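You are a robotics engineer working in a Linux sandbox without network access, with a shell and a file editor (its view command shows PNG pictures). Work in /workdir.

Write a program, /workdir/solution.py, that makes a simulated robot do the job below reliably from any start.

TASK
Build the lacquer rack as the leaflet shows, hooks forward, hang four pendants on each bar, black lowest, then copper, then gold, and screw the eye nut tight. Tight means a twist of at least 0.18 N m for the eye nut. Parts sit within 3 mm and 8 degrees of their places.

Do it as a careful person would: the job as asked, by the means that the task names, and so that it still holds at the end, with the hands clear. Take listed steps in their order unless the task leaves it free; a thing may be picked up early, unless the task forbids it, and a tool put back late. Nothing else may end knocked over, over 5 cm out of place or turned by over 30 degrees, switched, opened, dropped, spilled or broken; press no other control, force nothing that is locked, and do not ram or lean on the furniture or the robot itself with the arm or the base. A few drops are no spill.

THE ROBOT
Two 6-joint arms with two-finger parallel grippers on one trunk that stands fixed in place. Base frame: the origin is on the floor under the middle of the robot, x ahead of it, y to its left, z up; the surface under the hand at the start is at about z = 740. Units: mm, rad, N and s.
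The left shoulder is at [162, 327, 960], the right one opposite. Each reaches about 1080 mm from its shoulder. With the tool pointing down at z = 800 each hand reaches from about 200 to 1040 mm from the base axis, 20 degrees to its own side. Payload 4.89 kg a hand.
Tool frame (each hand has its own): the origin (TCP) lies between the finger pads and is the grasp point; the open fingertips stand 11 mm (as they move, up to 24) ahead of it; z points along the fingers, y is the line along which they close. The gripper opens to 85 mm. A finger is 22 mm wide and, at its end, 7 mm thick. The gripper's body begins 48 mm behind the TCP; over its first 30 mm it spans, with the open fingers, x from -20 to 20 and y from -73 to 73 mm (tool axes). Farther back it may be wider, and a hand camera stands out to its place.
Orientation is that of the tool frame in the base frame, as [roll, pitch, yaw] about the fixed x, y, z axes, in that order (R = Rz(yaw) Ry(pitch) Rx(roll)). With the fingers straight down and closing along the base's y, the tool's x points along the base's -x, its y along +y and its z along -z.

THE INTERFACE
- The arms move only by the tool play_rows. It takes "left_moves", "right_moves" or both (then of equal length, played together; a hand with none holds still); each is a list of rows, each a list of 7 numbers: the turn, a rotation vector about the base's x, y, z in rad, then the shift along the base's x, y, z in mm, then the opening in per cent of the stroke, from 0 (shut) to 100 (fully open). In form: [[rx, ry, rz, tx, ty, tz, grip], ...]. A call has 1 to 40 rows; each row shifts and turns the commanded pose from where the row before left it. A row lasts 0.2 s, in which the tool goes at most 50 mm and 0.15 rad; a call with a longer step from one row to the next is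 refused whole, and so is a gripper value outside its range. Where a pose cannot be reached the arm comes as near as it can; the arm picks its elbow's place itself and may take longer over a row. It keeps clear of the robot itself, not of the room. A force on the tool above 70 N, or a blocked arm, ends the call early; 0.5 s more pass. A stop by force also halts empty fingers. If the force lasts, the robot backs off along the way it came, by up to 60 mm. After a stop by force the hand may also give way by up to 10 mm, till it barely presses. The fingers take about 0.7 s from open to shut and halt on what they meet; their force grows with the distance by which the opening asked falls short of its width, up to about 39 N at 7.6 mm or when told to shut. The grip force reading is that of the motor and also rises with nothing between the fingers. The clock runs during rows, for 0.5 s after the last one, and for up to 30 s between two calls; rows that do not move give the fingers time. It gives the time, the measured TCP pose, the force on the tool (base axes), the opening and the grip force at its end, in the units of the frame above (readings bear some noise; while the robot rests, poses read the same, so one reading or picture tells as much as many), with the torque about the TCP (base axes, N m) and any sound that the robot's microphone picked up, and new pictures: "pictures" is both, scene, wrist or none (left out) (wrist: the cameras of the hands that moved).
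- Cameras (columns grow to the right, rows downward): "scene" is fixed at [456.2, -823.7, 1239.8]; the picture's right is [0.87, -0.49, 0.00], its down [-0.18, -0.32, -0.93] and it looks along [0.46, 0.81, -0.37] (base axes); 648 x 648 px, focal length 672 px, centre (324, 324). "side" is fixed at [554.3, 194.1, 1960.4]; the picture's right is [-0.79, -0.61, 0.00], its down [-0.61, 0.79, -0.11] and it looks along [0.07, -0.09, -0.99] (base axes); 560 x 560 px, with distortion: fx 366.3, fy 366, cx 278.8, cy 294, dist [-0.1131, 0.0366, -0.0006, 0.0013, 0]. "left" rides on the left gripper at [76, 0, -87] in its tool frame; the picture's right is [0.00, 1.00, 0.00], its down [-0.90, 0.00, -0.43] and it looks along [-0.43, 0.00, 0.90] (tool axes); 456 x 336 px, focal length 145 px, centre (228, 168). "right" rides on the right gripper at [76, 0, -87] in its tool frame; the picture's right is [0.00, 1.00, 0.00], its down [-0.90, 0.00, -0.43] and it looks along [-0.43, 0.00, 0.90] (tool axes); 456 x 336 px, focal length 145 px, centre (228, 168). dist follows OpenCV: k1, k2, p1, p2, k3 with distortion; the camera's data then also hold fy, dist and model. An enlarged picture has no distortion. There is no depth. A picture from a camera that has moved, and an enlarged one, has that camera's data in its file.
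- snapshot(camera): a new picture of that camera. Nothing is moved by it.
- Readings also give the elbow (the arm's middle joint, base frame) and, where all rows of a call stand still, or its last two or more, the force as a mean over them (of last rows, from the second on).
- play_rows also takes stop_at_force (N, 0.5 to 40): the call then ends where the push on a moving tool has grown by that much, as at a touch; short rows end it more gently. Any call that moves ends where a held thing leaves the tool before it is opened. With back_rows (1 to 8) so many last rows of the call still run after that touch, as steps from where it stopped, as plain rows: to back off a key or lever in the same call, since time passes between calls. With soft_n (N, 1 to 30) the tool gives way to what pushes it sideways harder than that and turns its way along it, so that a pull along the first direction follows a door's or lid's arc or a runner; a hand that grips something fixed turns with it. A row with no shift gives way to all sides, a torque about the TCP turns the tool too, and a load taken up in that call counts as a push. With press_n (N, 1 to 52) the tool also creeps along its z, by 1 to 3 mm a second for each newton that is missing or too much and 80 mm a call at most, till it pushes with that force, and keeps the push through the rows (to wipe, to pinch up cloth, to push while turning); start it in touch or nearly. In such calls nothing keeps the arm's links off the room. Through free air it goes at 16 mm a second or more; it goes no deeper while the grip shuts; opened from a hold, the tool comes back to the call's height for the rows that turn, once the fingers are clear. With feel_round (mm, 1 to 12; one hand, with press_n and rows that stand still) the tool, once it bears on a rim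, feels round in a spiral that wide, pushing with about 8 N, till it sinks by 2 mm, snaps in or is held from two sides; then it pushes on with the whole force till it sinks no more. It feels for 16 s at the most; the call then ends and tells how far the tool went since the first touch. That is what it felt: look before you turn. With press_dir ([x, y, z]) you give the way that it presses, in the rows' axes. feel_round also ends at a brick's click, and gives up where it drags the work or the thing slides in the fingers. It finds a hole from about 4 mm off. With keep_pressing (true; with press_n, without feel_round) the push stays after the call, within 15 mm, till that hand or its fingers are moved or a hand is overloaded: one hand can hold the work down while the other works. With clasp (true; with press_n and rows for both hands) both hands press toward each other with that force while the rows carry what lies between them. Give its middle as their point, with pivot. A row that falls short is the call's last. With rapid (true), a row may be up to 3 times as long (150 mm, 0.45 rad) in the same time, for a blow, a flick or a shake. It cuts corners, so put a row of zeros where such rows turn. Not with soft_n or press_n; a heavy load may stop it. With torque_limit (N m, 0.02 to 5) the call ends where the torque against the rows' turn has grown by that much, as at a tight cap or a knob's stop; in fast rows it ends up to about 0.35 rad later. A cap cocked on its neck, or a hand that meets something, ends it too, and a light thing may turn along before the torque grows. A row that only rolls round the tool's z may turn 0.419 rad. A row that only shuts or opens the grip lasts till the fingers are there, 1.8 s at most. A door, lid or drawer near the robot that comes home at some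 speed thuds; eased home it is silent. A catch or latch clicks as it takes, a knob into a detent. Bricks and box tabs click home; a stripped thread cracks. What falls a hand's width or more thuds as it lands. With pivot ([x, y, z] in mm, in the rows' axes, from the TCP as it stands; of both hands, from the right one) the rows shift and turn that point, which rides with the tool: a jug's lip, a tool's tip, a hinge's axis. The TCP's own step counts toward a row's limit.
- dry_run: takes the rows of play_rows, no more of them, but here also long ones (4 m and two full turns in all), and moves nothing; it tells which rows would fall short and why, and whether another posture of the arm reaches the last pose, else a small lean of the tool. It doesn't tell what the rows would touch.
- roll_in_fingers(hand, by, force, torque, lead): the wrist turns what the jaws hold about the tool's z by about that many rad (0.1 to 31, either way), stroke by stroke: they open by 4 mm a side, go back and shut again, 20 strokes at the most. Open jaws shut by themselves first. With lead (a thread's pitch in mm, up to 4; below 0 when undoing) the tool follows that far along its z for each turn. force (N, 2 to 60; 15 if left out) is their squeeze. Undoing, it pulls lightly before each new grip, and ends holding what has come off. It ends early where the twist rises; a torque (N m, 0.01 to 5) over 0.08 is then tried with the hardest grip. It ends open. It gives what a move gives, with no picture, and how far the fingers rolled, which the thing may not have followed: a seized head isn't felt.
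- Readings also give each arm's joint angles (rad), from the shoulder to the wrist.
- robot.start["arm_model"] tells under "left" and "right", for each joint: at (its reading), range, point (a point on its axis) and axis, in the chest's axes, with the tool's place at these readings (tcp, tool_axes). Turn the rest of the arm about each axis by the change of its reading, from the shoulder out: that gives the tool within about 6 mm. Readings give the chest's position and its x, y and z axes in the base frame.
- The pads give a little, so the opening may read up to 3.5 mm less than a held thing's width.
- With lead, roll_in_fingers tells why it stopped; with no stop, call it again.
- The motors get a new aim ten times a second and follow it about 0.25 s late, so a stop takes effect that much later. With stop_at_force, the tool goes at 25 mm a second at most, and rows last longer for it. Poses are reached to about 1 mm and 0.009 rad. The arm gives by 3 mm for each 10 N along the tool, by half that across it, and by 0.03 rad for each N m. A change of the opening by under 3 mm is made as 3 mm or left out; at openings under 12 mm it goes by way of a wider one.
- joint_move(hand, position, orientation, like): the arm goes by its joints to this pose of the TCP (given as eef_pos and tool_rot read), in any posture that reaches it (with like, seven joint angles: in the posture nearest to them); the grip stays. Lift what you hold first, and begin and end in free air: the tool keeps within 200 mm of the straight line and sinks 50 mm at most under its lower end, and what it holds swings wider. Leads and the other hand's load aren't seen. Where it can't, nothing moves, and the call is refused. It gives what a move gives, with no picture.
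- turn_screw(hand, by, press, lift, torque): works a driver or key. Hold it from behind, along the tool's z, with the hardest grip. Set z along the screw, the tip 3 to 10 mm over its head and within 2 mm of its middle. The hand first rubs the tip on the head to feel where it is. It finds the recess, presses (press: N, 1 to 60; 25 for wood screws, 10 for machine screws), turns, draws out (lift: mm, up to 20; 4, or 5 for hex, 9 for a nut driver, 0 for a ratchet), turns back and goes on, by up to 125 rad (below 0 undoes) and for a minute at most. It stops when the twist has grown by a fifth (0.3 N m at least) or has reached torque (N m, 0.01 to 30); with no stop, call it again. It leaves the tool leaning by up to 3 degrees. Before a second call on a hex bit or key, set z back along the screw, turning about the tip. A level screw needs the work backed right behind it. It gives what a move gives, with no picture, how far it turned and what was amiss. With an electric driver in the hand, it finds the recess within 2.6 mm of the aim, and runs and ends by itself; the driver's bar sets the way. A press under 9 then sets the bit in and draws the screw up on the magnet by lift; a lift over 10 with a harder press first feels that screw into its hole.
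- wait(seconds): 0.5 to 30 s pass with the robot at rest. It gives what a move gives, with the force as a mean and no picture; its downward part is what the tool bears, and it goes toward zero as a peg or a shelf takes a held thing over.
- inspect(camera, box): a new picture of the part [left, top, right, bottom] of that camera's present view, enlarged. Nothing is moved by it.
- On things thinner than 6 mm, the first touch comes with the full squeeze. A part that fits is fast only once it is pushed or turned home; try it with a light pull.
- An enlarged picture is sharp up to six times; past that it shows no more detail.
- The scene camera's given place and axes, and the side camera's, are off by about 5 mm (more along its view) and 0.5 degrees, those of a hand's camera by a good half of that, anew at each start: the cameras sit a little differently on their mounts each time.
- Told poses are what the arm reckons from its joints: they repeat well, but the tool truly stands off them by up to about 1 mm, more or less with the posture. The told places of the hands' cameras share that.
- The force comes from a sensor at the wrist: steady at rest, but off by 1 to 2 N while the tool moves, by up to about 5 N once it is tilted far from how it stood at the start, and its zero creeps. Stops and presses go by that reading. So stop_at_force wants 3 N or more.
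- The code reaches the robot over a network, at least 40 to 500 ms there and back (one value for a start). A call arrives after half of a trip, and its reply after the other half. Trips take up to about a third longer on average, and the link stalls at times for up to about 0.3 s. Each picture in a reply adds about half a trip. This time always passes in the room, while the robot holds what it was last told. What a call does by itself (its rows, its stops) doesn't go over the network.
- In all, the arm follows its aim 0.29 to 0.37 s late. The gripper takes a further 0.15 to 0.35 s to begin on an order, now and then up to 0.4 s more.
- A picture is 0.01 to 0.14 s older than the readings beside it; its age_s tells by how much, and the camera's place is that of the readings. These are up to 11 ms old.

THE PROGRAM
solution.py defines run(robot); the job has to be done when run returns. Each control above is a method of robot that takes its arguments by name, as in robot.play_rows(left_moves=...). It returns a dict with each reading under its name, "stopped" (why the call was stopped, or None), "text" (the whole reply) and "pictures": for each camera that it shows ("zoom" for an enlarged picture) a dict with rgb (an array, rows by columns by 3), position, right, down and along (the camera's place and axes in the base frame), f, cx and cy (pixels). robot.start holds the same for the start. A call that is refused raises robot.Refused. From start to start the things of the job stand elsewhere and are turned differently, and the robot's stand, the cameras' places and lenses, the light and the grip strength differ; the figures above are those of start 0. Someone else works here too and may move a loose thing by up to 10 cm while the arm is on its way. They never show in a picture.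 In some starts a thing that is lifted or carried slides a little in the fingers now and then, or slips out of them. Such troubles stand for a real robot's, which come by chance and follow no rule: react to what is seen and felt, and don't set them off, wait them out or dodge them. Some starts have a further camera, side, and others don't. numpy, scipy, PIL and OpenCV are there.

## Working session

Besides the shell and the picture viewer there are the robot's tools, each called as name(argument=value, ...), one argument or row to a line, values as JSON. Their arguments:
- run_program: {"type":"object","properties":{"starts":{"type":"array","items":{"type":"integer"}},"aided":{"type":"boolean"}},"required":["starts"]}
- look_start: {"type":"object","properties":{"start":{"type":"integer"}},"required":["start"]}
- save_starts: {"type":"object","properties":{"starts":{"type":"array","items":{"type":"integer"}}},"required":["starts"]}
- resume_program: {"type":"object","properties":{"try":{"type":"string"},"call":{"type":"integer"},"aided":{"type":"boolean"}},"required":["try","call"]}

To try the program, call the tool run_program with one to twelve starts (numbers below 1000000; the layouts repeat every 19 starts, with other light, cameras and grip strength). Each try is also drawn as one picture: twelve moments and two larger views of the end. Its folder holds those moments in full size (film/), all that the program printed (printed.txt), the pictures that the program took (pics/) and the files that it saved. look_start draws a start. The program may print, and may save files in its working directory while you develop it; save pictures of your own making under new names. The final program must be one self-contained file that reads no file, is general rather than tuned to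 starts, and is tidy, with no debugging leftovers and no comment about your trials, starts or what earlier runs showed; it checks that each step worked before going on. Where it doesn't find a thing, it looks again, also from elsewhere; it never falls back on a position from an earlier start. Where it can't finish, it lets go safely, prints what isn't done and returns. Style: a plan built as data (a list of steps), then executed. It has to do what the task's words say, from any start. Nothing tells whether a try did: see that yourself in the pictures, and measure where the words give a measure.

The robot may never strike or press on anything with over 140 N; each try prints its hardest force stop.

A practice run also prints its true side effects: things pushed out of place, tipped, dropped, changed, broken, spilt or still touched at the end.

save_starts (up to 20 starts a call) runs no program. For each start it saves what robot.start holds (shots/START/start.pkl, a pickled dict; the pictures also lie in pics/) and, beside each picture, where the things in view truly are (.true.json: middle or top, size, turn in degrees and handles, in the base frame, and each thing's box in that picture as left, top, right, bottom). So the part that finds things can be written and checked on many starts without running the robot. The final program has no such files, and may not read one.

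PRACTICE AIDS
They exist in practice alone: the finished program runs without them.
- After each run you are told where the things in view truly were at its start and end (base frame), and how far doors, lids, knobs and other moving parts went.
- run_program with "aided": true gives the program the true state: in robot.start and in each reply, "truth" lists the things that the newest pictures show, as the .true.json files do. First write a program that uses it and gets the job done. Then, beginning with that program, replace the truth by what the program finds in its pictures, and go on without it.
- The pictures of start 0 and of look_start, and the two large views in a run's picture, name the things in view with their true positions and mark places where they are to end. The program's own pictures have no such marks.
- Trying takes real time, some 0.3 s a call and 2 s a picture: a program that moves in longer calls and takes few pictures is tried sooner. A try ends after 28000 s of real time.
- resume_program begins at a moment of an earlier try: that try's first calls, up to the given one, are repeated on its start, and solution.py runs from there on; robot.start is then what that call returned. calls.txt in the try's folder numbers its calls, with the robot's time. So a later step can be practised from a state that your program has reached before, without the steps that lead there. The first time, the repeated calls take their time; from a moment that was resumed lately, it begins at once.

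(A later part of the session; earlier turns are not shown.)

```bash
cd /workdir; cat dev/src/00* dev/src/10* dev/src/20* dev/src/30*
```

```text
"""Builds the lacquer rack."""
import functools
import itertools
import math
from dataclasses import dataclass, replace

import cv2
import numpy as np
from scipy import ndimage
from scipy.spatial import ConvexHull, cKDTree
from scipy.spatial.transform import Rotation
from scipy.stats import qmc

# ---------------------------------------------------------------- geometry

TABLE = 740.0
X, Y, Z = np.eye(3)
HANDS = ("left", "right")
SIDE = {"left": 1.0, "right": -1.0}
OTHER = {"left": "right", "right": "left"}


def vec(*values):
    return np.array(values, float)


def unit(v):
    return v / np.linalg.norm(v, axis=-1, keepdims=True)


def turn(axis, degrees):
    return Rotation.from_rotvec(np.radians(degrees) * unit(np.asarray(axis, float))).as_matrix()


def angle(a, b):
    """The angle between two directions, in degrees."""
    return float(np.degrees(np.arccos(np.clip(unit(a) @ unit(b), -1, 1))))


def heading(v):
    return float(np.degrees(np.arctan2(v[1], v[0])))


def wrap(degrees):
    return (degrees + 180) % 360 - 180


def tool(yaw=0.0, lean=0.0, roll=0.0):
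    """Fingers down and leaning towards the heading `yaw`; with no roll the camera is underneath."""
    return turn(Z, yaw) @ turn(Y, -lean) @ np.diag([-1.0, 1.0, -1.0]) @ turn(Z, roll)


class Pose:
    """A rigid frame. `a @ b` chains two frames and `a @ points` maps points out of the frame."""

    def __init__(self, p=(0, 0, 0), R=None):
        self.p = np.array(p, float)
        self.R = np.eye(3) if R is None else np.array(R, float)

    def __matmul__(self, other):
        if isinstance(other, Pose):
            return Pose(self.p + self.R @ other.p, self.R @ other.R)
        return np.asarray(other, float) @ self.R.T + self.p

    def __add__(self, shift):
        return Pose(self.p + shift, self.R)

    def inverse(self):
        return Pose(-self.R.T @ self.p, self.R.T)

    def nudged(self, step):
        """Shifted by step[:3] and turned by the rotation vector step[3:], both in outer axes."""
        return Pose(self.p + step[:3], Rotation.from_rotvec(step[3:]).as_matrix() @ self.R)

    def step_to(self, other):
        return np.r_[other.p - self.p, Rotation.from_matrix(other.R @ self.R.T).as_rotvec()]


def flat(x, y, yaw=0.0, z=TABLE):
    return Pose((x, y, z), turn(Z, yaw))


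# ---------------------------------------------------------------- the arms

UPPER_ARM, FOREARM, WRIST_SIDE, WRIST_STEP, HAND_LENGTH = 425.0, 392.0, 134.0, 100.0, 242.1
ARM_BASE = {hand: vec(60, 420 * SIDE[hand], 960) for hand in HANDS}
TRUNK_FRONT, TRUNK_SIDE = 150.0, 330.0
JOINT_LOW = vec(-2.85, -1.55, 0.22, -1.05, 0.35, -2.95)
JOINT_HIGH = vec(2.85, 1.85, 2.75, 4.65, 2.79, 2.95)


def arm_posture(hand, pose, slack=0.0):
    """Joint angles and the places of elbow and wrist joints for a tool pose, or None out of reach."""
    mirror = vec(1, -SIDE[hand], 1)
    base = ARM_BASE["right"]
    along, across = pose.R[:, 2] * mirror, pose.R[:, 0] * mirror
    wrist = pose.p * mirror - HAND_LENGTH * along - base
    radius = math.hypot(wrist[0], wrist[1])
    if radius < 2 * WRIST_SIDE:
        return None
    q1 = math.atan2(wrist[1], wrist[0]) - math.asin(WRIST_SIDE / radius)
    out, side = vec(math.cos(q1), math.sin(q1), 0), vec(-math.sin(q1), math.cos(q1), 0)
    q5 = math.acos(min(1, max(-1, along @ side)))
    pitch = math.atan2(-along @ out, -along[2])
    step = math.cos(pitch) * out - math.sin(pitch) * Z
    knee = wrist - WRIST_STEP * step
    far, high = knee @ out, knee[2]
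    bend = (far ** 2 + high ** 2 - UPPER_ARM ** 2 - FOREARM ** 2) / (2 * UPPER_ARM * FOREARM)
    if abs(bend) > 1:
        return None
    q3 = math.acos(bend)
    q2 = math.atan2(far, high) - math.atan2(FOREARM * math.sin(q3), UPPER_ARM + FOREARM * bend)
    q6 = math.atan2(np.cross(step, along) @ across, -step @ across)
    joints = vec(q1, q2, q3, q2 + q3 - pitch, q5, q6)
    if (joints < JOINT_LOW - slack).any() or (joints > JOINT_HIGH + slack).any():
        return None
    elbow = UPPER_ARM * (math.sin(q2) * out + math.cos(q2) * Z)
    return joints, (np.array([elbow, knee - WRIST_SIDE * side, knee, wrist]) + base) * mirror


def fingertip(gap):
    """How far the fingertips stand ahead of the TCP at an opening."""
    return math.sqrt(57.1 ** 2 - (gap / 2 - 4.9) ** 2) - 32.3


# ---------------------------------------------------------------- shapes

def box(xs, ys, zs):
    return np.array([(x, y, z) for x in xs for y in ys for z in zs], float)


def circle(radius, z=0.0, count=20):
    a = np.arange(count) * 2 * np.pi / count
    return np.c_[radius * np.cos(a), radius * np.sin(a), np.full(count, z)]


def turned(*profile):
    """A body of revolution about z from (radius, height) pairs."""
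    return np.vstack([circle(radius, z) for radius, z in profile])


class Piece:
    """A convex body, given by its corners."""

    def __init__(self, corners):
        hull = ConvexHull(corners)
        self.corners = corners[hull.vertices]
        self.faces = corners[hull.simplices]
        self.planes = np.unique(hull.equations.round(4), axis=0)
        # Each edge, with the planes of the two faces that meet in it.
        face, corner = np.nonzero(hull.neighbors > np.arange(len(hull.neighbors))[:, None])
        self.edges = corners[hull.simplices[face[:, None], (corner[:, None] + (1, 2)) % 3]]
        self.sides = hull.equations[np.c_[face, hull.neighbors[face, corner]]]
        self.middle = (self.corners.min(0) + self.corners.max(0)) / 2
        self.radius = np.linalg.norm(self.corners - self.middle, axis=1).max()

    def distance(self, points):
        """A lower bound of each point's distance from the body, below zero inside it."""
        return (points @ self.planes[:, :3].T + self.planes[:, 3]).max(-1)

    def crosses(self, eye, points, reach):
        """Whether the lines from `eye` to `reach` times as far as each point pass through the body."""
        slope = (points - eye) @ self.planes[:, :3].T
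        meet = -(self.planes[:, :3] @ eye + self.planes[:, 3]) / np.where(slope == 0, 1e-12, slope)
        enter = np.where(slope < 0, meet, 0).max(1)
        leave = np.where(slope >= 0, meet, reach).min(1)
        return enter < np.minimum(leave, reach)

    def contour(self, eye):
        """The edges that bound the body as seen from `eye`."""
        facing = self.sides @ np.r_[eye, 1] > 0
        return self.edges[facing[:, 0] != facing[:, 1]]

    def skin(self, spacing):
        points = []
        for face in self.faces:
            n = int(np.linalg.norm(face - face[[1, 2, 0]], axis=1).max() / spacing * 1.5) + 1
            i, j = np.triu_indices(n + 1)
            points.append(np.c_[i, j - i, n - j] / n @ face)
        return np.vstack(points)


def thin_out(points, spacing):
    return points[np.unique(np.round(points / spacing).astype(int), axis=0, return_index=True)[1]]


class Shape:
    """Convex pieces of one colour, further pieces of other colours, and the rims of through holes."""

    def __init__(self, coloured, other=(), holes=()):
        self.coloured = [Piece(c) for c in coloured]
        self.pieces = self.coloured + [Piece(c) for c in other]
        self.holes = holes
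        self.corners = np.vstack([piece.corners for piece in self.pieces])
        self.low = np.array([piece.corners.min(0) for piece in self.pieces])
        self.high = np.array([piece.corners.max(0) for piece in self.pieces])

    def distance(self, points, limit=20.0):
        """A lower bound of the distance to the nearest of the points, told up to a limit."""
        points = points[((points > self.low.min(0) - limit) & (points < self.high.max(0) + limit)).all(1)]
        for piece, low, high in zip(self.pieces, self.low, self.high):
            if limit <= 0 or not len(points):
                break
            near = points[((points > low - limit) & (points < high + limit)).all(1)]
            if len(near):
                limit = min(limit, piece.distance(near).min())
        return limit

    def skin(self):
        return thin_out(np.vstack([piece.skin(3.0) for piece in self.pieces]), 3.0)

    def hides(self, pose, eye, points, reach=1.0):
        back = pose.inverse()
        eye, points = back @ eye, back @ points
        rays, hidden = unit(points - eye), np.zeros(len(points), bool)
        for piece in self.pieces:
            to_middle = piece.middle - eye
            near = to_middle @ to_middle - (rays @ to_middle) ** 2 < piece.radius ** 2
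            if near.any():
                hidden[near] |= piece.crosses(eye, points[near], reach)
        return hidden


# Every part's frame has x forward and z up, as the part sits in the finished rack.
PLATE_TOP, POST_TOP, STUD_TOP = 16.0, 224.0, 238.0
SLEEVE_LENGTH, HUB_HEIGHT = 54.0, 16.0
HOOKS = (-38.0, -114.0, 38.0, 114.0)
HOOK_LINE = ((4, 10), (10, 10), (20, 2), (34, 14))
PENDANT_RADIUS, EYE_HEIGHT = 25.0, 8.0
HUNG = vec(19.8, 0, -10)
SLOTS = np.arange(-90.0, 91, 36)
SLOT_HEIGHT = 30.0
NUT_RADIUS, RING_RADIUS, RING_WIRE, RING_HEIGHT = 13.0, 13.5, 2.65, 28.8


def hook_pieces():
    return [np.vstack([box([x], (y - 2.5, y + 2.5), (z - 1.2, z + 1.2)) for x, z in ends])
            for y in HOOKS for ends in zip(HOOK_LINE, HOOK_LINE[1:])]


def ring_pieces():
    wire = circle(RING_WIRE, count=10) + (0, RING_RADIUS, 0)
    cuts = [wire @ turn(X, a).T + RING_HEIGHT * Z for a in np.arange(-60, 241, 25)]
    return [np.vstack(pair) for pair in zip(cuts, cuts[1:])]


DISC = turned((PENDANT_RADIUS - 0.4, -1.5), (PENDANT_RADIUS - 0.4, 1.5))[:, [2, 0, 1]]
EYE = (circle(1.0, count=12) * (6.6, 8.0, 0))[:, [2, 0, 1]] + EYE_HEIGHT * Z
STAND = box((-106, 106), (-30, 30), (0, 20))
POST = [np.vstack([box((-4, 4), (-8, 8), (PLATE_TOP, POST_TOP - 7)), box((-3, 3), (-3, 3), [POST_TOP])]),
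        turned((3, POST_TOP), (3, STUD_TOP))]
SHAPES = {
    "foot": Shape([box((-30, 80), (-80, 80), (0.5, PLATE_TOP - 0.5))], POST),
    "post": Shape(POST),
    "sleeve": Shape([turned((13, 0), (13, SLEEVE_LENGTH))]),
    "bar": Shape([box((-4, 4), (-122.5, 122.5), (2, 14)), box((-11, 11), (-14, 14), (0, HUB_HEIGHT))], hook_pieces()),
    "pendant": Shape([DISC], holes=[EYE]),
    "nut": Shape([turned((NUT_RADIUS, 0), (NUT_RADIUS, 13.3), (9.5, 17))] + ring_pieces()),
    "stand": Shape([STAND]),
    "stocked stand": Shape([STAND], [DISC + (x, 0, SLOT_HEIGHT) for x in SLOTS]),
}


@functools.lru_cache(maxsize=None)
def hand_shape(gap):
    """The gripper with its camera at an opening, in the tool frame."""
    inner, tip = gap / 2, fingertip(gap)
    elbow_y, elbow_z = np.interp(gap, (0, 85), (55.5, 62.0)), np.interp(gap, (0, 42, 85), (-64.0, -75.0, -88.0))
    finger = [
        np.vstack([box((-11, 11), (inner, inner + 7), (tip - 37.5, tip - 3)), box((-8, 8), (inner, inner + 7), [tip])]),
        np.vstack([box((-8, 8), (inner + 7, inner + 10), [tip - 5]), box((-13.5, 13.5), (inner + 2, inner + 15), [tip - 34])]),
        np.vstack([box((-13.5, 13.5), (inner + 2, inner + 15), [tip - 34]),
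                   box((-13.5, 13.5), (inner + 2, inner + 32), (tip - 47, tip - 56))]),
        np.vstack([box((-19.5, 19.5), (inner + 2, inner + 14), (tip - 39, tip - 50)), box((-19.5, 19.5), (7, 20), (-72, -84))]),
        np.vstack([box((-13.5, 13.5), (inner + 20, inner + 32), (tip - 47, tip - 56)),
                   box((-13.5, 13.5), (elbow_y - 7, elbow_y + 7), (elbow_z - 7, elbow_z + 7))]),
        np.vstack([box((-13.5, 13.5), (elbow_y - 7, elbow_y + 7), (elbow_z - 7, elbow_z + 7)),
                   box((-13.5, 13.5), (24, 37), (-77, -91))]),
    ]
    body = [np.vstack([box((-14, 14), (-15, 15), [-48]), box((-30, 30), (-38, 38), (-76, -103))]),
            turned((38.5, -100), (40, -150)),
            box((-56, -30), (-16, 16), (-121, -82))]
    camera = [box((-14, 14), (-15, 15), (-30, -1)) @ turn(Y, -25.5).T + (76, 0, -87), box((30, 90), (-15, 15), (-128, -106))]
    return Shape(finger + [c * (1, -1, 1) for c in finger] + body, camera)


# ---------------------------------------------------------------- the hand cameras

PICTURE_SIZE, FOCAL_LENGTH = vec(456, 336), 145.2
NOMINAL_MOUNT = Pose((76.3, 0, -87.1), unit(np.array([[0, 1, 0], [-0.9028, 0, -0.43], [-0.43, 0, 0.9028]])).T)
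MOUNT_SPREAD = vec(2.5, 2.5, 2.5, 0.005, 0.005, 0.005)
# Stretches of the open gripper's outline as its camera sees it (one side, tool frame).
GRIPPER_OUTLINE = np.array([
    [[10.9, 42.47, 7.6], [11.1, 48.11, 7.67]], [[-2.65, 41.91, 9.1], [8.22, 41.66, 8.53]],
    [[-9.09, 41.95, -24.59], [-8.3, 41.57, 3.71]], [[14.12, 46.82, 1.45], [14.15, 46.82, -3.68]],
    [[10.46, 53.24, -8.19], [10.51, 53.27, -24.43]], [[19.78, 16.54, -64.41], [19.57, 29.49, -49.26]],
    [[14.17, 7.9, -50.71], [14.03, 13.88, -50.64]], [[14.05, 1.67, -52.2], [14.21, 6.58, -50.96]],
    [[12.5, 16.03, -52.54], [12.85, 18.78, -54.21]], [[12.7, 19.44, -54.58], [12.44, 21.42, -56.4]]])

RED, YELLOW, LIGHT = range(3)
# A colour is a product of ramps (channel, value that counts for nothing, value that counts in full).
COLOURS = {
    "wood": [(RED, -0.09, -0.05), (RED, 0.10, 0.06), (YELLOW, -0.17, -0.11), (YELLOW, 0.17, 0.11), (LIGHT, -0.9, -0.6)],
    "green": [(RED, -0.2, -0.5), (YELLOW, -0.35, -0.15)],
    "slate": [(RED, -0.08, -0.17), (RED, -0.5, -0.38), (YELLOW, -0.18, -0.32), (YELLOW, -0.75, -0.55), (LIGHT, 0.15, -0.1)],
    "white": [(RED, -0.38, -0.28), (YELLOW, -0.08, -0.22), (YELLOW, -0.65, -0.48), (LIGHT, -0.8, -0.3)],
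    "steel": [(RED, -0.5, -0.38), (RED, 0.0, -0.08), (YELLOW, -0.05, -0.18)],
    "gold": [(RED, -0.25, -0.12), (RED, 0.3, 0.17), (YELLOW, 0.08, 0.3)],
    "copper": [(RED, 0.12, 0.3)],
    "black": [(LIGHT, -0.75, -1.15), (RED, 0.25, 0.12), (YELLOW, 0.2, 0.05)],
    "brown": [(RED, -0.06, 0.02), (YELLOW, -0.35, -0.2), (LIGHT, -0.3, -0.6)],
}


def sample(image, pixels):
    """The image between its pixels; `pixels` has any shape that ends in (column, row)."""
    spots = pixels.reshape(-1, 2).astype(np.float32)
    rows = np.resize(spots, (len(spots) // 1024 + 1, 1024, 2))
    values = cv2.remap(image, rows, None, cv2.INTER_LINEAR, borderMode=cv2.BORDER_REPLICATE)
    return values.reshape(-1, *image.shape[2:])[:len(spots)].reshape(*pixels.shape[:-1], *image.shape[2:])


def ramp(value, low, high):
    return np.clip((value - low) / (high - low), 0, 1)


@functools.lru_cache(maxsize=None)
def scatter(dimensions, count):
    """Evenly spread points in a ball of radius 2.5, the first at its middle."""
    points = qmc.Halton(dimensions, scramble=False).random(count * 2 ** max(dimensions - 2, 1)) * 2 - 1
    return 2.5 * np.vstack([np.zeros(dimensions), points[np.linalg.norm(points, axis=1) < 1][:count]])


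def log_colours(rgb):
    """Redness, yellowness and brightness, as logarithms."""
    red, green, blue = np.log(np.moveaxis(rgb, -1, 0) + 5)
    return np.stack([red - green, green - blue, (red + green + blue) / 3], -1)


class View:
    """One picture of a hand camera, with the camera's frame and the hand that stands in its way."""

    def __init__(self, picture, camera, hand_pose=None, gap=85, bench=None):
        self.rgb = cv2.GaussianBlur(picture["rgb"].astype(np.float32), (0, 0), 0.6)
        self.focal = picture["f"]
        self.centre = vec(picture["cx"], picture["cy"]) - 0.5
        self.camera, self.hand_pose, self.hand, self.bench = camera, hand_pose, hand_shape(round(gap)), bench
        self.masks = {}

    def project(self, points):
        local = (points - self.camera.p) @ self.camera.R
        return local[..., :2] / np.maximum(local[..., 2:], 1e-3) * self.focal + self.centre

    def frames(self, pixels, border=1.0):
        return ((pixels >= border) & (pixels <= PICTURE_SIZE - 1 - border)).all(-1)

    def behind_hand(self, points):
        back = self.hand_pose.inverse()
        eye, points = back @ self.camera.p, back @ points
        return np.any([piece.crosses(eye, points, 0.99) for piece in self.hand.coloured], 0)

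    def tint(self):
        """Each pixel's colour against that of the bare bench."""
        colours = log_colours(self.rgb) - self.bench.astype(np.float32)
        glare = self.rgb[..., :2] > 243
        colours[..., :2] = np.where(glare & (self.rgb[..., 2:] < 225), np.maximum(colours[..., :2], 0), colours[..., :2])
        wood = (np.abs(colours) < (0.06, 0.12, 0.8)).all(-1)
        if wood.mean() > 0.1:
            colours[..., 2] -= np.median(colours[wood, 2])
        return colours

    def likeness(self, colour):
        """How much each pixel looks like a colour, from 0 to 1."""
        if colour not in self.masks:
            mask = np.ones(self.rgb.shape[:2], np.float32)
            for channel, none, full in COLOURS[colour]:
                mask *= ramp(self.tint[..., channel], none, full)
            self.masks[colour] = mask
        return self.masks[colour]

    def silhouette(self, bodies, grow):
        """A mask of convex bodies, each given by its corners, grown by some pixels."""
        mask = np.zeros(self.rgb.shape[:2], np.float32)
        for corners in bodies:
            if ((corners - self.camera.p) @ self.camera.R[:, 2]).min() > 1:
                pixels = np.clip(self.project(corners), -9000, 9000)
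                cv2.fillConvexPoly(mask, cv2.convexHull(pixels.round().astype(np.int32)), 1.0)
        return cv2.dilate(mask, np.ones((2 * grow + 1, 2 * grow + 1), np.uint8))

    def hand_mask(self):
        return self.silhouette([self.hand_pose @ piece.corners for piece in self.hand.coloured], 2)

    def shows(self, points):
        """Pixels of far points, and whether each is in the picture and clear of the hand."""
        pixels = self.project(points)
        return pixels, self.frames(pixels) & (sample(self.hand_mask, pixels) < 0.5)


def calibrate_mount(picture):
    """The camera's place on the hand, from the outline of the open gripper, and the share of it that was seen."""
    points, tangents = [], []
    for mirror in (1, -1):
        for a, b in GRIPPER_OUTLINE * (1, mirror, 1):
            n = max(3, int(np.linalg.norm(b - a) / 1.5))
            points.append(a + (np.arange(n)[:, None] + 0.5) / n * (b - a))
            tangents.append(np.tile(unit(b - a) * mirror, (n, 1)))
    points, tangents = np.vstack(points), np.vstack(tangents)
    view = View(picture, NOMINAL_MOUNT)
    grey = view.rgb.mean(2)
    normals = unit(view.project(points + 0.01 * tangents) - view.project(points))[:, ::-1] * (1, -1)

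    def project(offset):
        """The outline's pixels; the seventh number widens it, as blur and exposure do."""
        view.camera = NOMINAL_MOUNT.nudged(offset[:6] * MOUNT_SPREAD)
        return view.project(points) + 0.3 * offset[6] * normals

    def contrast(offset, width):
        pixels = project(offset)
        outside, inside = sample(grey, pixels + width * normals), sample(grey, pixels - width * normals)
        return np.minimum((outside - inside) / (outside + inside + 20), 0.35).mean()

    offset = np.zeros(7)
    for spread, width in ((1.3, 7), (0.3, 3)):
        trials = offset + spread * scatter(3, 1200) @ np.eye(3, 7)
        offset = max(trials, key=lambda trial: contrast(trial, width))
    for reach in (6, 4, 2.5, 2, 1.5):
        pixels = project(offset)
        steps = np.arange(-reach - 1, reach + 1.01, 0.25)
        profile = sample(grey, pixels[:, None] + steps[:, None] * normals[:, None])
        rise, steps = profile[:, 8:] - profile[:, :-8], steps[4:-4]
        strength = rise / (profile[:, 8:] + profile[:, :-8] + 20)
        rise = rise * (np.abs(steps - steps[strength.argmax(1), None]) <= 1.51)
        peak = np.maximum(rise - rise.max(1, keepdims=True) / 2, 0)
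        edges = pixels + normals * (peak @ steps / (peak.sum(1) + 1e-9))[:, None]
        trust = ramp(strength.max(1), 0.05, 0.18)
        for _ in range(4):
            miss, *others = [((project(offset + d) - edges) * normals).sum(1) for d in 1e-3 * np.eye(8, 7, -1)]
            slopes = (np.array(others) - miss).T / 1e-3
            weights = trust / (1 + (3 * miss / reach) ** 2) ** 2 * (2 / reach) ** 2
            offset = offset - np.linalg.solve(slopes.T @ (slopes * weights[:, None]) + np.eye(7),
                                              slopes.T @ (weights * miss) + offset)
    return NOMINAL_MOUNT.nudged(offset[:6] * MOUNT_SPREAD), float(np.mean(trust * (np.abs(miss) < 1)))
```

```bash
cd /workdir; cat dev/src/40* dev/src/45* dev/src/50*
```

```text
# ---------------------------------------------------------------- fitting a shape to pictures

OPPONENT = np.array([[0.33, 0.33, 0.33], [1.6, -1.6, 0], [0.5, 0.9, -1.4]], np.float32)


def freedoms(frame=None, **spread):
    """Ways in which a pose may be off, as rows (shift, turn): x, y, z in mm and rx, ry, rz in degrees."""
    axes = np.eye(3) if frame is None else frame
    rows = [np.r_[size * axes[:, "xyz".index(name)], 0, 0, 0] if len(name) == 1 else
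            np.r_[0, 0, 0, np.radians(size) * axes[:, "xyz".index(name[1])]] for name, size in spread.items()]
    return np.array(rows)


def outline(shape, pose, view, others=()):
    """The visible outline: its points, their outward normals in the picture, and which are of the shape's colour."""
    eye = pose.inverse() @ view.camera.p
    loops = [(piece.contour(eye), piece.middle, 1, piece in shape.coloured) for piece in shape.pieces]
    loops += [(np.stack([rim, np.roll(rim, 1, 0)], 1), rim.mean(0), -1, True) for rim in shape.holes]
    found = []
    for edges, middle, outward, coloured in loops:
        if not len(edges):
            continue
        ends = np.clip(view.project(pose @ edges), -600, 1000)
        run = np.r_[0, np.cumsum(np.linalg.norm(ends[:, 1] - ends[:, 0], axis=1) + 1e-6)]
        spacing = max(2.0, run[-1] / 220)
        where = np.interp(np.arange(spacing / 2, run[-1], spacing), run, np.arange(len(run)))
        a, b = edges[where.astype(int)].transpose(1, 0, 2)
        normal = unit(np.cross(b - a, a - eye))
        normal *= outward * np.sign(((a - middle) * normal).sum(1))[:, None]
        found.append(np.c_[a + (where % 1)[:, None] * (b - a), normal, np.full((len(a), 2), (coloured, outward))])
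    found = np.vstack(found)
    found = found[view.frames(view.project(pose @ found[:, :3]), 3)]
    points, normals = pose @ found[:, :3], found[:, 3:6] @ pose.R.T
    beside = points + 0.4 * normals
    hidden = shape.hides(pose, view.camera.p, beside, 10.0) & (found[:, 7] > 0) | view.behind_hand(beside)
    for other, place in others:
        hidden |= other.hides(place, view.camera.p, beside, 0.99)
    return points[~hidden], unit(normals @ view.camera.R[:, :2])[~hidden], found[~hidden, 6] > 0


def edge_profile(view, colour, points, normals, coloured, steps):
    """The strength of colour edges along each normal, and how well each suits the rim of that colour."""
    lines = view.project(points)[:, None] + steps[:, None] * normals[:, None]
    shift = normals[:, None]
    strength = np.linalg.norm((sample(view.rgb, lines + shift) - sample(view.rgb, lines - shift)) @ OPPONENT.T, axis=-1)
    strength /= (sample(view.rgb, lines + 4 * shift) + sample(view.rgb, lines - 4 * shift)).mean(-1) / 2 + 15
    inside, outside = (sample(view.likeness(colour), lines + side * shift) for side in (-1.5, 2.0))
    suits = np.where(coloured[:, None], (0.2 + 0.8 * inside) * (1 - 0.6 * outside), 0.6)
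    return strength, suits * ramp(strength, 0.04, 0.22) * view.frames(lines)


@dataclass
class Fit:
    pose: Pose
    match: float = 0.0   # how much of the outline of the shape's colour lies on suitable edges
    extra: float = 0.0   # the same for the other pieces
    count: int = 0       # how many points of the outline were in view

    @property
    def score(self):
        return self.match + self.extra / 2


def fit(shape, colour, pose, views, free, others=()):
    """Moves a pose within its freedoms till the shape's outline lies on the edges in the views."""
    start, offset, result = pose, np.zeros(len(free)), Fit(pose)
    for scale in (1.0, 0.45, 0.2, 0.08, 0, 0):
        pose, rows = start.nudged(offset @ free), []
        for view in views:
            points, normals, coloured = outline(shape, pose, view, others)
            if coloured.sum() >= 8:
                moved = points + 0.01 * (free[:, None, :3] + np.cross(free[:, None, 3:], points - pose.p))
                slopes = ((view.project(moved) - view.project(points)) * normals).sum(-1).T / 0.01
                rows.append((view, points, normals, coloured, slopes))
        if not rows:
            return Fit(start)
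        if scale:
            trials = scale * scatter(len(free), 700)
            score = np.zeros(len(trials))
            for view, points, normals, coloured, slopes in rows:
                swing = scale * np.linalg.norm(slopes, axis=1)
                reach = int(min(2.5 * swing.max(), 150)) + 2
                _, table = edge_profile(view, colour, points, normals, coloured, np.arange(-reach, reach + 1.0))
                slack = 0.08 * len(free) * np.median(swing)
                table = ndimage.maximum_filter1d(table, 2 * int(slack / 2) + 1)
                table = ndimage.gaussian_filter1d(table, 0.5 + slack / 2)
                index = np.clip(np.rint(slopes @ trials.T).astype(int) + reach, 0, 2 * reach)
                score += np.take_along_axis(table, index, 1).sum(0)
            offset = offset + trials[np.argmax(score * (1 - 0.01 * ((offset + trials) ** 2).sum(1)))]
            continue
        steps, gathered = np.arange(-3, 3.01, 0.25), []
        for view, points, normals, coloured, slopes in rows:
            strength, table = edge_profile(view, colour, points, normals, coloured, steps)
            best = np.argmax(table * np.sqrt(strength) * np.exp(-steps ** 2 / 12), 1)
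            strength = strength * (np.abs(steps - steps[best, None]) <= 1.01)
            peak = np.maximum(strength - 0.7 * strength.max(1, keepdims=True), 0)
            gathered.append(np.c_[peak @ steps / (peak.sum(1) + 1e-9), table[np.arange(len(best)), best], coloured, slopes])
        miss, trust, coloured, slopes = np.split(np.vstack(gathered), (1, 2, 3), 1)
        # One more unknown widens the whole outline, as blur and exposure do.
        slopes, step = np.c_[slopes, np.ones(len(slopes))], np.zeros(len(free) + 1)
        for _ in range(4):
            left = miss[:, 0] - slopes @ step
            weights = trust[:, 0] / (1 + (left / 1.5) ** 2) ** 2 * min(1, 60 / len(left))
            step += np.linalg.solve(slopes.T @ (slopes * weights[:, None]) + np.eye(len(step)),
                                    slopes.T @ (weights * left) - np.r_[offset, 0] - step)
        offset = offset + step[:-1]
        hits, coloured = trust[:, 0] * ramp(np.abs(left), 2.5, 1.0), coloured[:, 0] > 0
        result = Fit(start.nudged(offset @ free), hits[coloured].mean(),
                     hits[~coloured].sum() / (np.sum(~coloured) + 5) / 0.6, int(coloured.sum()))
    return result


# ---------------------------------------------------------------- finding things on the bench

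CELL = 2.5
BENCH = np.stack(np.meshgrid(np.arange(200, 1200, CELL), np.arange(-660, 660, CELL), [TABLE], indexing="ij"), -1)[:, :, 0]


@dataclass
class Rest:
    """A way in which a kind of thing lies on the bench."""
    name: str
    pose: Pose            # the thing's frame when its middle is over the origin, at yaw zero
    yaw_step: float       # how finely its top view must be turned to find it
    twins: tuple = (0,)   # turns that give nearly the same top view


RESTS = {
    "stocked stand": [Rest("upright", Pose(), 6)],
    "foot": [Rest("upright", Pose((-25, 0, 0)), 6, (0, 180))],
    "bar": [Rest("upright", Pose(), 3, (0, 180))],
    "sleeve": [Rest("upright", Pose(), 360), Rest("lying", Pose((-27, 0, 13), turn(Y, 90)), 15)],
    "nut": [Rest("lying", Pose((-17, 0, 16.5), turn(Y, 108.6)), 30, tuple(range(0, 360, 45))),
            Rest("upright", Pose(), 360, (0, 45, 90, 135))],
    "pendant": [Rest("lying", Pose((0, 0, 1.5), turn(Y, -90)), 360, tuple(range(0, 360, 60)))],
}
PENDANT_TINTS = {"black": (0.03, -0.15, -1.75), "copper": (0.53, 0.27, -0.85), "gold": (0.11, 0.62, -0.68)}


def bench_colour(views):
    """The commonest colour that a camera sees in the bench's plane."""
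    seen = []
    for view in views:
        pixels, shown = view.shows(BENCH[100:320:4, 80:-80:4].reshape(-1, 3))
        seen.append(log_colours(sample(view.rgb, pixels[shown])))
    seen = np.vstack(seen)
    seen = seen[(seen[:, RED] > 0.03) & (seen[:, YELLOW] > 0.15)]
    near = (np.abs(seen - np.median(seen, 0)) < (0.08, 0.15, 1.0)).all(1)
    return np.median(seen[near], 0)


def top_view(views, colours, height):
    """How much the bench looks like these colours from above, at a height over it."""
    points = BENCH + height * Z
    total, weight = np.zeros((2, *BENCH.shape[:2]), np.float32)
    for view in views:
        pixels, shown = view.shows(points)
        steep = shown * np.abs(unit(points - view.camera.p)[..., 2]) ** 4
        total += steep * sample(np.max([view.likeness(colour) for colour in colours], 0), pixels)
        weight += steep
    return total / (weight + 0.02)


def likely_places(views, shape, colours, rest, area, count):
    """The places (x, y, yaw) within an area where the top view looks most like the shape."""
    bodies = [rest.pose @ piece.corners for piece in shape.coloured]
    corners = np.vstack(bodies)
    picture = top_view(views, colours, (corners[:, 2].max() + corners[:, 2].min()) / 2)
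    half = int(np.linalg.norm(corners[:, :2], axis=1).max() / CELL) + 8
    yaws, scores = np.arange(0, 180, rest.yaw_step), []
    for yaw in yaws:
        stamp = np.zeros((2 * half + 1, 2 * half + 1), np.uint8)
        for body in bodies:
            cells = (body @ turn(Z, yaw).T)[:, 1::-1] / CELL + half
            cv2.fillConvexPoly(stamp, cv2.convexHull((cells * 16).astype(np.int32)), 1, shift=4)
        away = ndimage.distance_transform_edt(stamp == 0)
        around = (away > 2) & (away < 7)
        scores.append(cv2.filter2D(picture, -1, stamp / stamp.sum() - around / around.sum()))
    best = np.max(scores, 0) * area
    peaks = np.argwhere((best == ndimage.maximum_filter(best, 11)) & (best > 0.08))
    peaks = sorted(map(tuple, peaks), key=lambda cell: -best[cell])[:count]
    return [(*BENCH[cell][:2], yaws[np.argmax([score[cell] for score in scores])]) for cell in peaks]


def spot(views, kind, colour, rest, x, y, yaw, others=(), spread=4.0):
    """The best fit of a thing that rests near a place, among the twins of its rest."""
    shape, place = SHAPES[kind], vec(x, y, TABLE + 15)
    views = [view for view in views if view.frames(view.project(place), -20)]
    views = sorted(views, key=lambda view: np.linalg.norm(view.camera.p - place) / view.focal)[:4]
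    size = np.linalg.norm((rest.pose @ shape.corners)[:, :2], axis=1).max()
    free = freedoms(x=spread, y=spread, rz=np.degrees(spread / size) * 1.2)
    if kind == "sleeve" and rest.name == "upright":
        free = free[:2]
    fits = [fit(shape, colour, flat(x, y, yaw + twin) @ rest.pose, views, free, others) for twin in rest.twins]
    return max(fits, key=lambda found: found.score)


def search(views, kind, colour, area, count, others=(), rests=None):
    """Fits of the things of a kind that the views show within an area, the best first."""
    colours = [colour, *PENDANT_TINTS] if kind == "stocked stand" else [colour]
    found = [spot(views, kind, colour, rest, *place, others) for rest in rests or RESTS[kind]
             for place in likely_places(views, SHAPES[kind], colours, rest, area, count)]
    distinct = []
    for one in sorted(found, key=lambda one: -one.score):
        skin = one.pose @ SHAPES[kind].skin
        if all(SHAPES[kind].distance(other.pose.inverse() @ skin) > 0 for other in distinct):
            distinct.append(one)
    return distinct


def pendant_colour(views, pose):
    """The colour of the pendant that stands in a slot, or None if none is seen there."""
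    face = np.array([(0, y, z) for y in (-19, -15, -11, 11, 15, 19) for z in range(0, 17, 4) if math.hypot(y, z) < 22])
    seen = [np.zeros((0, 3))]
    for view in views:
        ray = unit(pose.inverse() @ view.camera.p)
        if abs(ray[0]) > 0.2 and ray[2] > 0.6:
            pixels, shown = view.shows(pose @ face)
            shown &= ~SHAPES["pendant"].hides(pose @ Pose(36 * np.sign(ray[0]) * X), view.camera.p, pose @ face)
            seen.append(sample(view.tint, pixels[shown]))
    seen = np.vstack(seen)
    if len(seen) < 10:
        return None
    misses = {colour: np.linalg.norm((np.median(seen, 0) - tint) * (1, 0.7, 0.35)) for colour, tint in PENDANT_TINTS.items()}
    colour = min(misses, key=misses.get)
    return colour if misses[colour] < 0.27 else None


# ---------------------------------------------------------------- what is on the bench

KIT = (("foot", "slate", 1), ("bar", "green", 3), ("sleeve", "white", 3), ("nut", "gold", 1),
       ("pendant", "black", 4), ("pendant", "copper", 4), ("pendant", "gold", 4))
GOOD_MATCH = 0.6
FLOOR, LEVELS = BENCH[::3, ::3], np.arange(0, 330, 3 * CELL)


@dataclass(eq=False)
class Thing:
    kind: str
    colour: str
    pose: Pose
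    placed: bool = False   # whether it is a part of the rack by now

    @property
    def shape(self):
        return SHAPES[self.kind]

    @property
    def name(self):
        return f"{self.colour} pendant" if self.kind == "pendant" else self.kind


def overlap(a, b):
    return (np.linalg.norm(a.pose.p - b.pose.p) < 300
            and a.shape.distance(a.pose.inverse() @ (b.pose @ b.shape.skin), 1.0) < -1.0)


def carve(views, things):
    """How high the clutter may stand over each cell of the floor plan.

    It ends where a view sees through to bare wood. It is tall only where the views agree on its colour,
    or where it is broad and reaches out of the pictures."""
    space = FLOOR[:, :, None] + LEVELS[:, None] * Z
    bodies = [thing.pose @ piece.corners for thing in things for piece in thing.shape.pieces]
    solid, seen = np.ones(space.shape[:3], bool), np.zeros(space.shape[:3], int)
    bounds = np.full((*space.shape[:3], 4), -9, np.float32)
    for view in views:
        clear = np.maximum(view.likeness("wood") > 0.4, view.silhouette(bodies, 4)).astype(np.float32)
        clear = cv2.erode(cv2.medianBlur(clear, 3), np.ones((3, 3), np.uint8))
        hues = cv2.erode(np.dstack([view.tint[..., :2], -view.tint[..., :2]]), np.ones((5, 5), np.uint8))
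        pixels, shown = view.shows(space)
        solid[shown] &= sample(clear, pixels[shown]) < 0.5
        bounds[shown] = np.maximum(bounds[shown], sample(hues, pixels[shown]))
        seen += shown
    differ = ((bounds[..., :2] + bounds[..., 2:]).max(-1) > 0.2) & (LEVELS > 110)
    tops = np.logical_and.accumulate(solid, 2) * (LEVELS + LEVELS[1])
    agreed = (tops * ((seen >= 2) & ~differ | (LEVELS <= 110))).max(2)
    unseen = (tops * ~np.logical_or.accumulate(differ, 2)).max(2)
    return np.maximum(agreed, ndimage.grey_opening(unseen, 11, mode="nearest"))


class World:
    """The things of the job, the clutter round them and the free bench between."""

    def __init__(self):
        self.things, self.clutter, self.elbow_room = [], np.zeros((0, 3)), None

    def all(self, kind):
        return [thing for thing in self.things if thing.kind == kind]

    def count(self, kind, colour):
        return sum(thing.colour == colour for thing in self.all(kind))

    def lacking(self):
        return [f"{colour} {kind}" for kind, colour, count in KIT if self.count(kind, colour) < count]

    def free_round(self, points):
        """How far the bench is free of clutter round each point."""
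        return ndimage.map_coordinates(self.elbow_room, ((points - FLOOR[0, 0])[:, :2] / (3 * CELL)).T, order=0)

    def shift_rack(self, pose):
        """Gives the foot a new pose, and all that sits on it too."""
        foot = self.all("foot")[0]
        change = pose @ foot.pose.inverse()
        for thing in self.things:
            if thing.placed or thing is foot:
                thing.pose = change @ thing.pose

    def around(self, thing):
        """The shapes and poses of the things that may hide a thing."""
        return [(other.shape, other.pose) for other in self.things
                if other is not thing and np.linalg.norm(other.pose.p[:2] - thing.pose.p[:2]) < 260]

    def add(self, thing):
        if not any(overlap(other, thing) for other in self.things):
            self.things.append(thing)

    def read(self, views):
        """Finds all that is not a part of the rack yet."""
        self.things = [thing for thing in self.things if thing.placed]
        rack = [(thing.shape, thing.pose) for thing in self.things]
        wood = ndimage.binary_opening(top_view(views, ["wood"], 0) > 0.5, np.ones((9, 9)))
        area = ndimage.binary_closing(np.logical_or.accumulate(wood, 0), np.ones((1, 61)), border_value=1)
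        for stand in search(views, "stocked stand", "brown", area, 4, rack)[:2]:
            if stand.score > GOOD_MATCH:
                self.things.append(Thing("stand", "brown", stand.pose))
                for x in SLOTS:
                    pose = stand.pose @ Pose((x, 0, SLOT_HEIGHT))
                    if colour := pendant_colour(views, pose):
                        self.things.append(Thing("pendant", colour, pose))
        for kind, colour, count in KIT:
            for found in search(views, kind, colour, area, 4 * count, rack) if self.count(kind, colour) < count else ():
                if found.match > GOOD_MATCH and self.count(kind, colour) < count:
                    self.add(Thing(kind, colour, found.pose))
        area = ndimage.binary_erosion(area[::3, ::3], iterations=2, border_value=1)
        heights = carve(views, self.things) * area
        self.elbow_room = ndimage.distance_transform_edt(area & (heights == 0)) * 3 * CELL
        solid = LEVELS < ndimage.maximum_filter(heights, 2)[..., None]
        cells = np.argwhere(solid & ~ndimage.binary_erosion(solid, border_value=1))
        self.clutter = FLOOR[0, 0] + cells * 3 * CELL - (CELL, CELL, 0)
```

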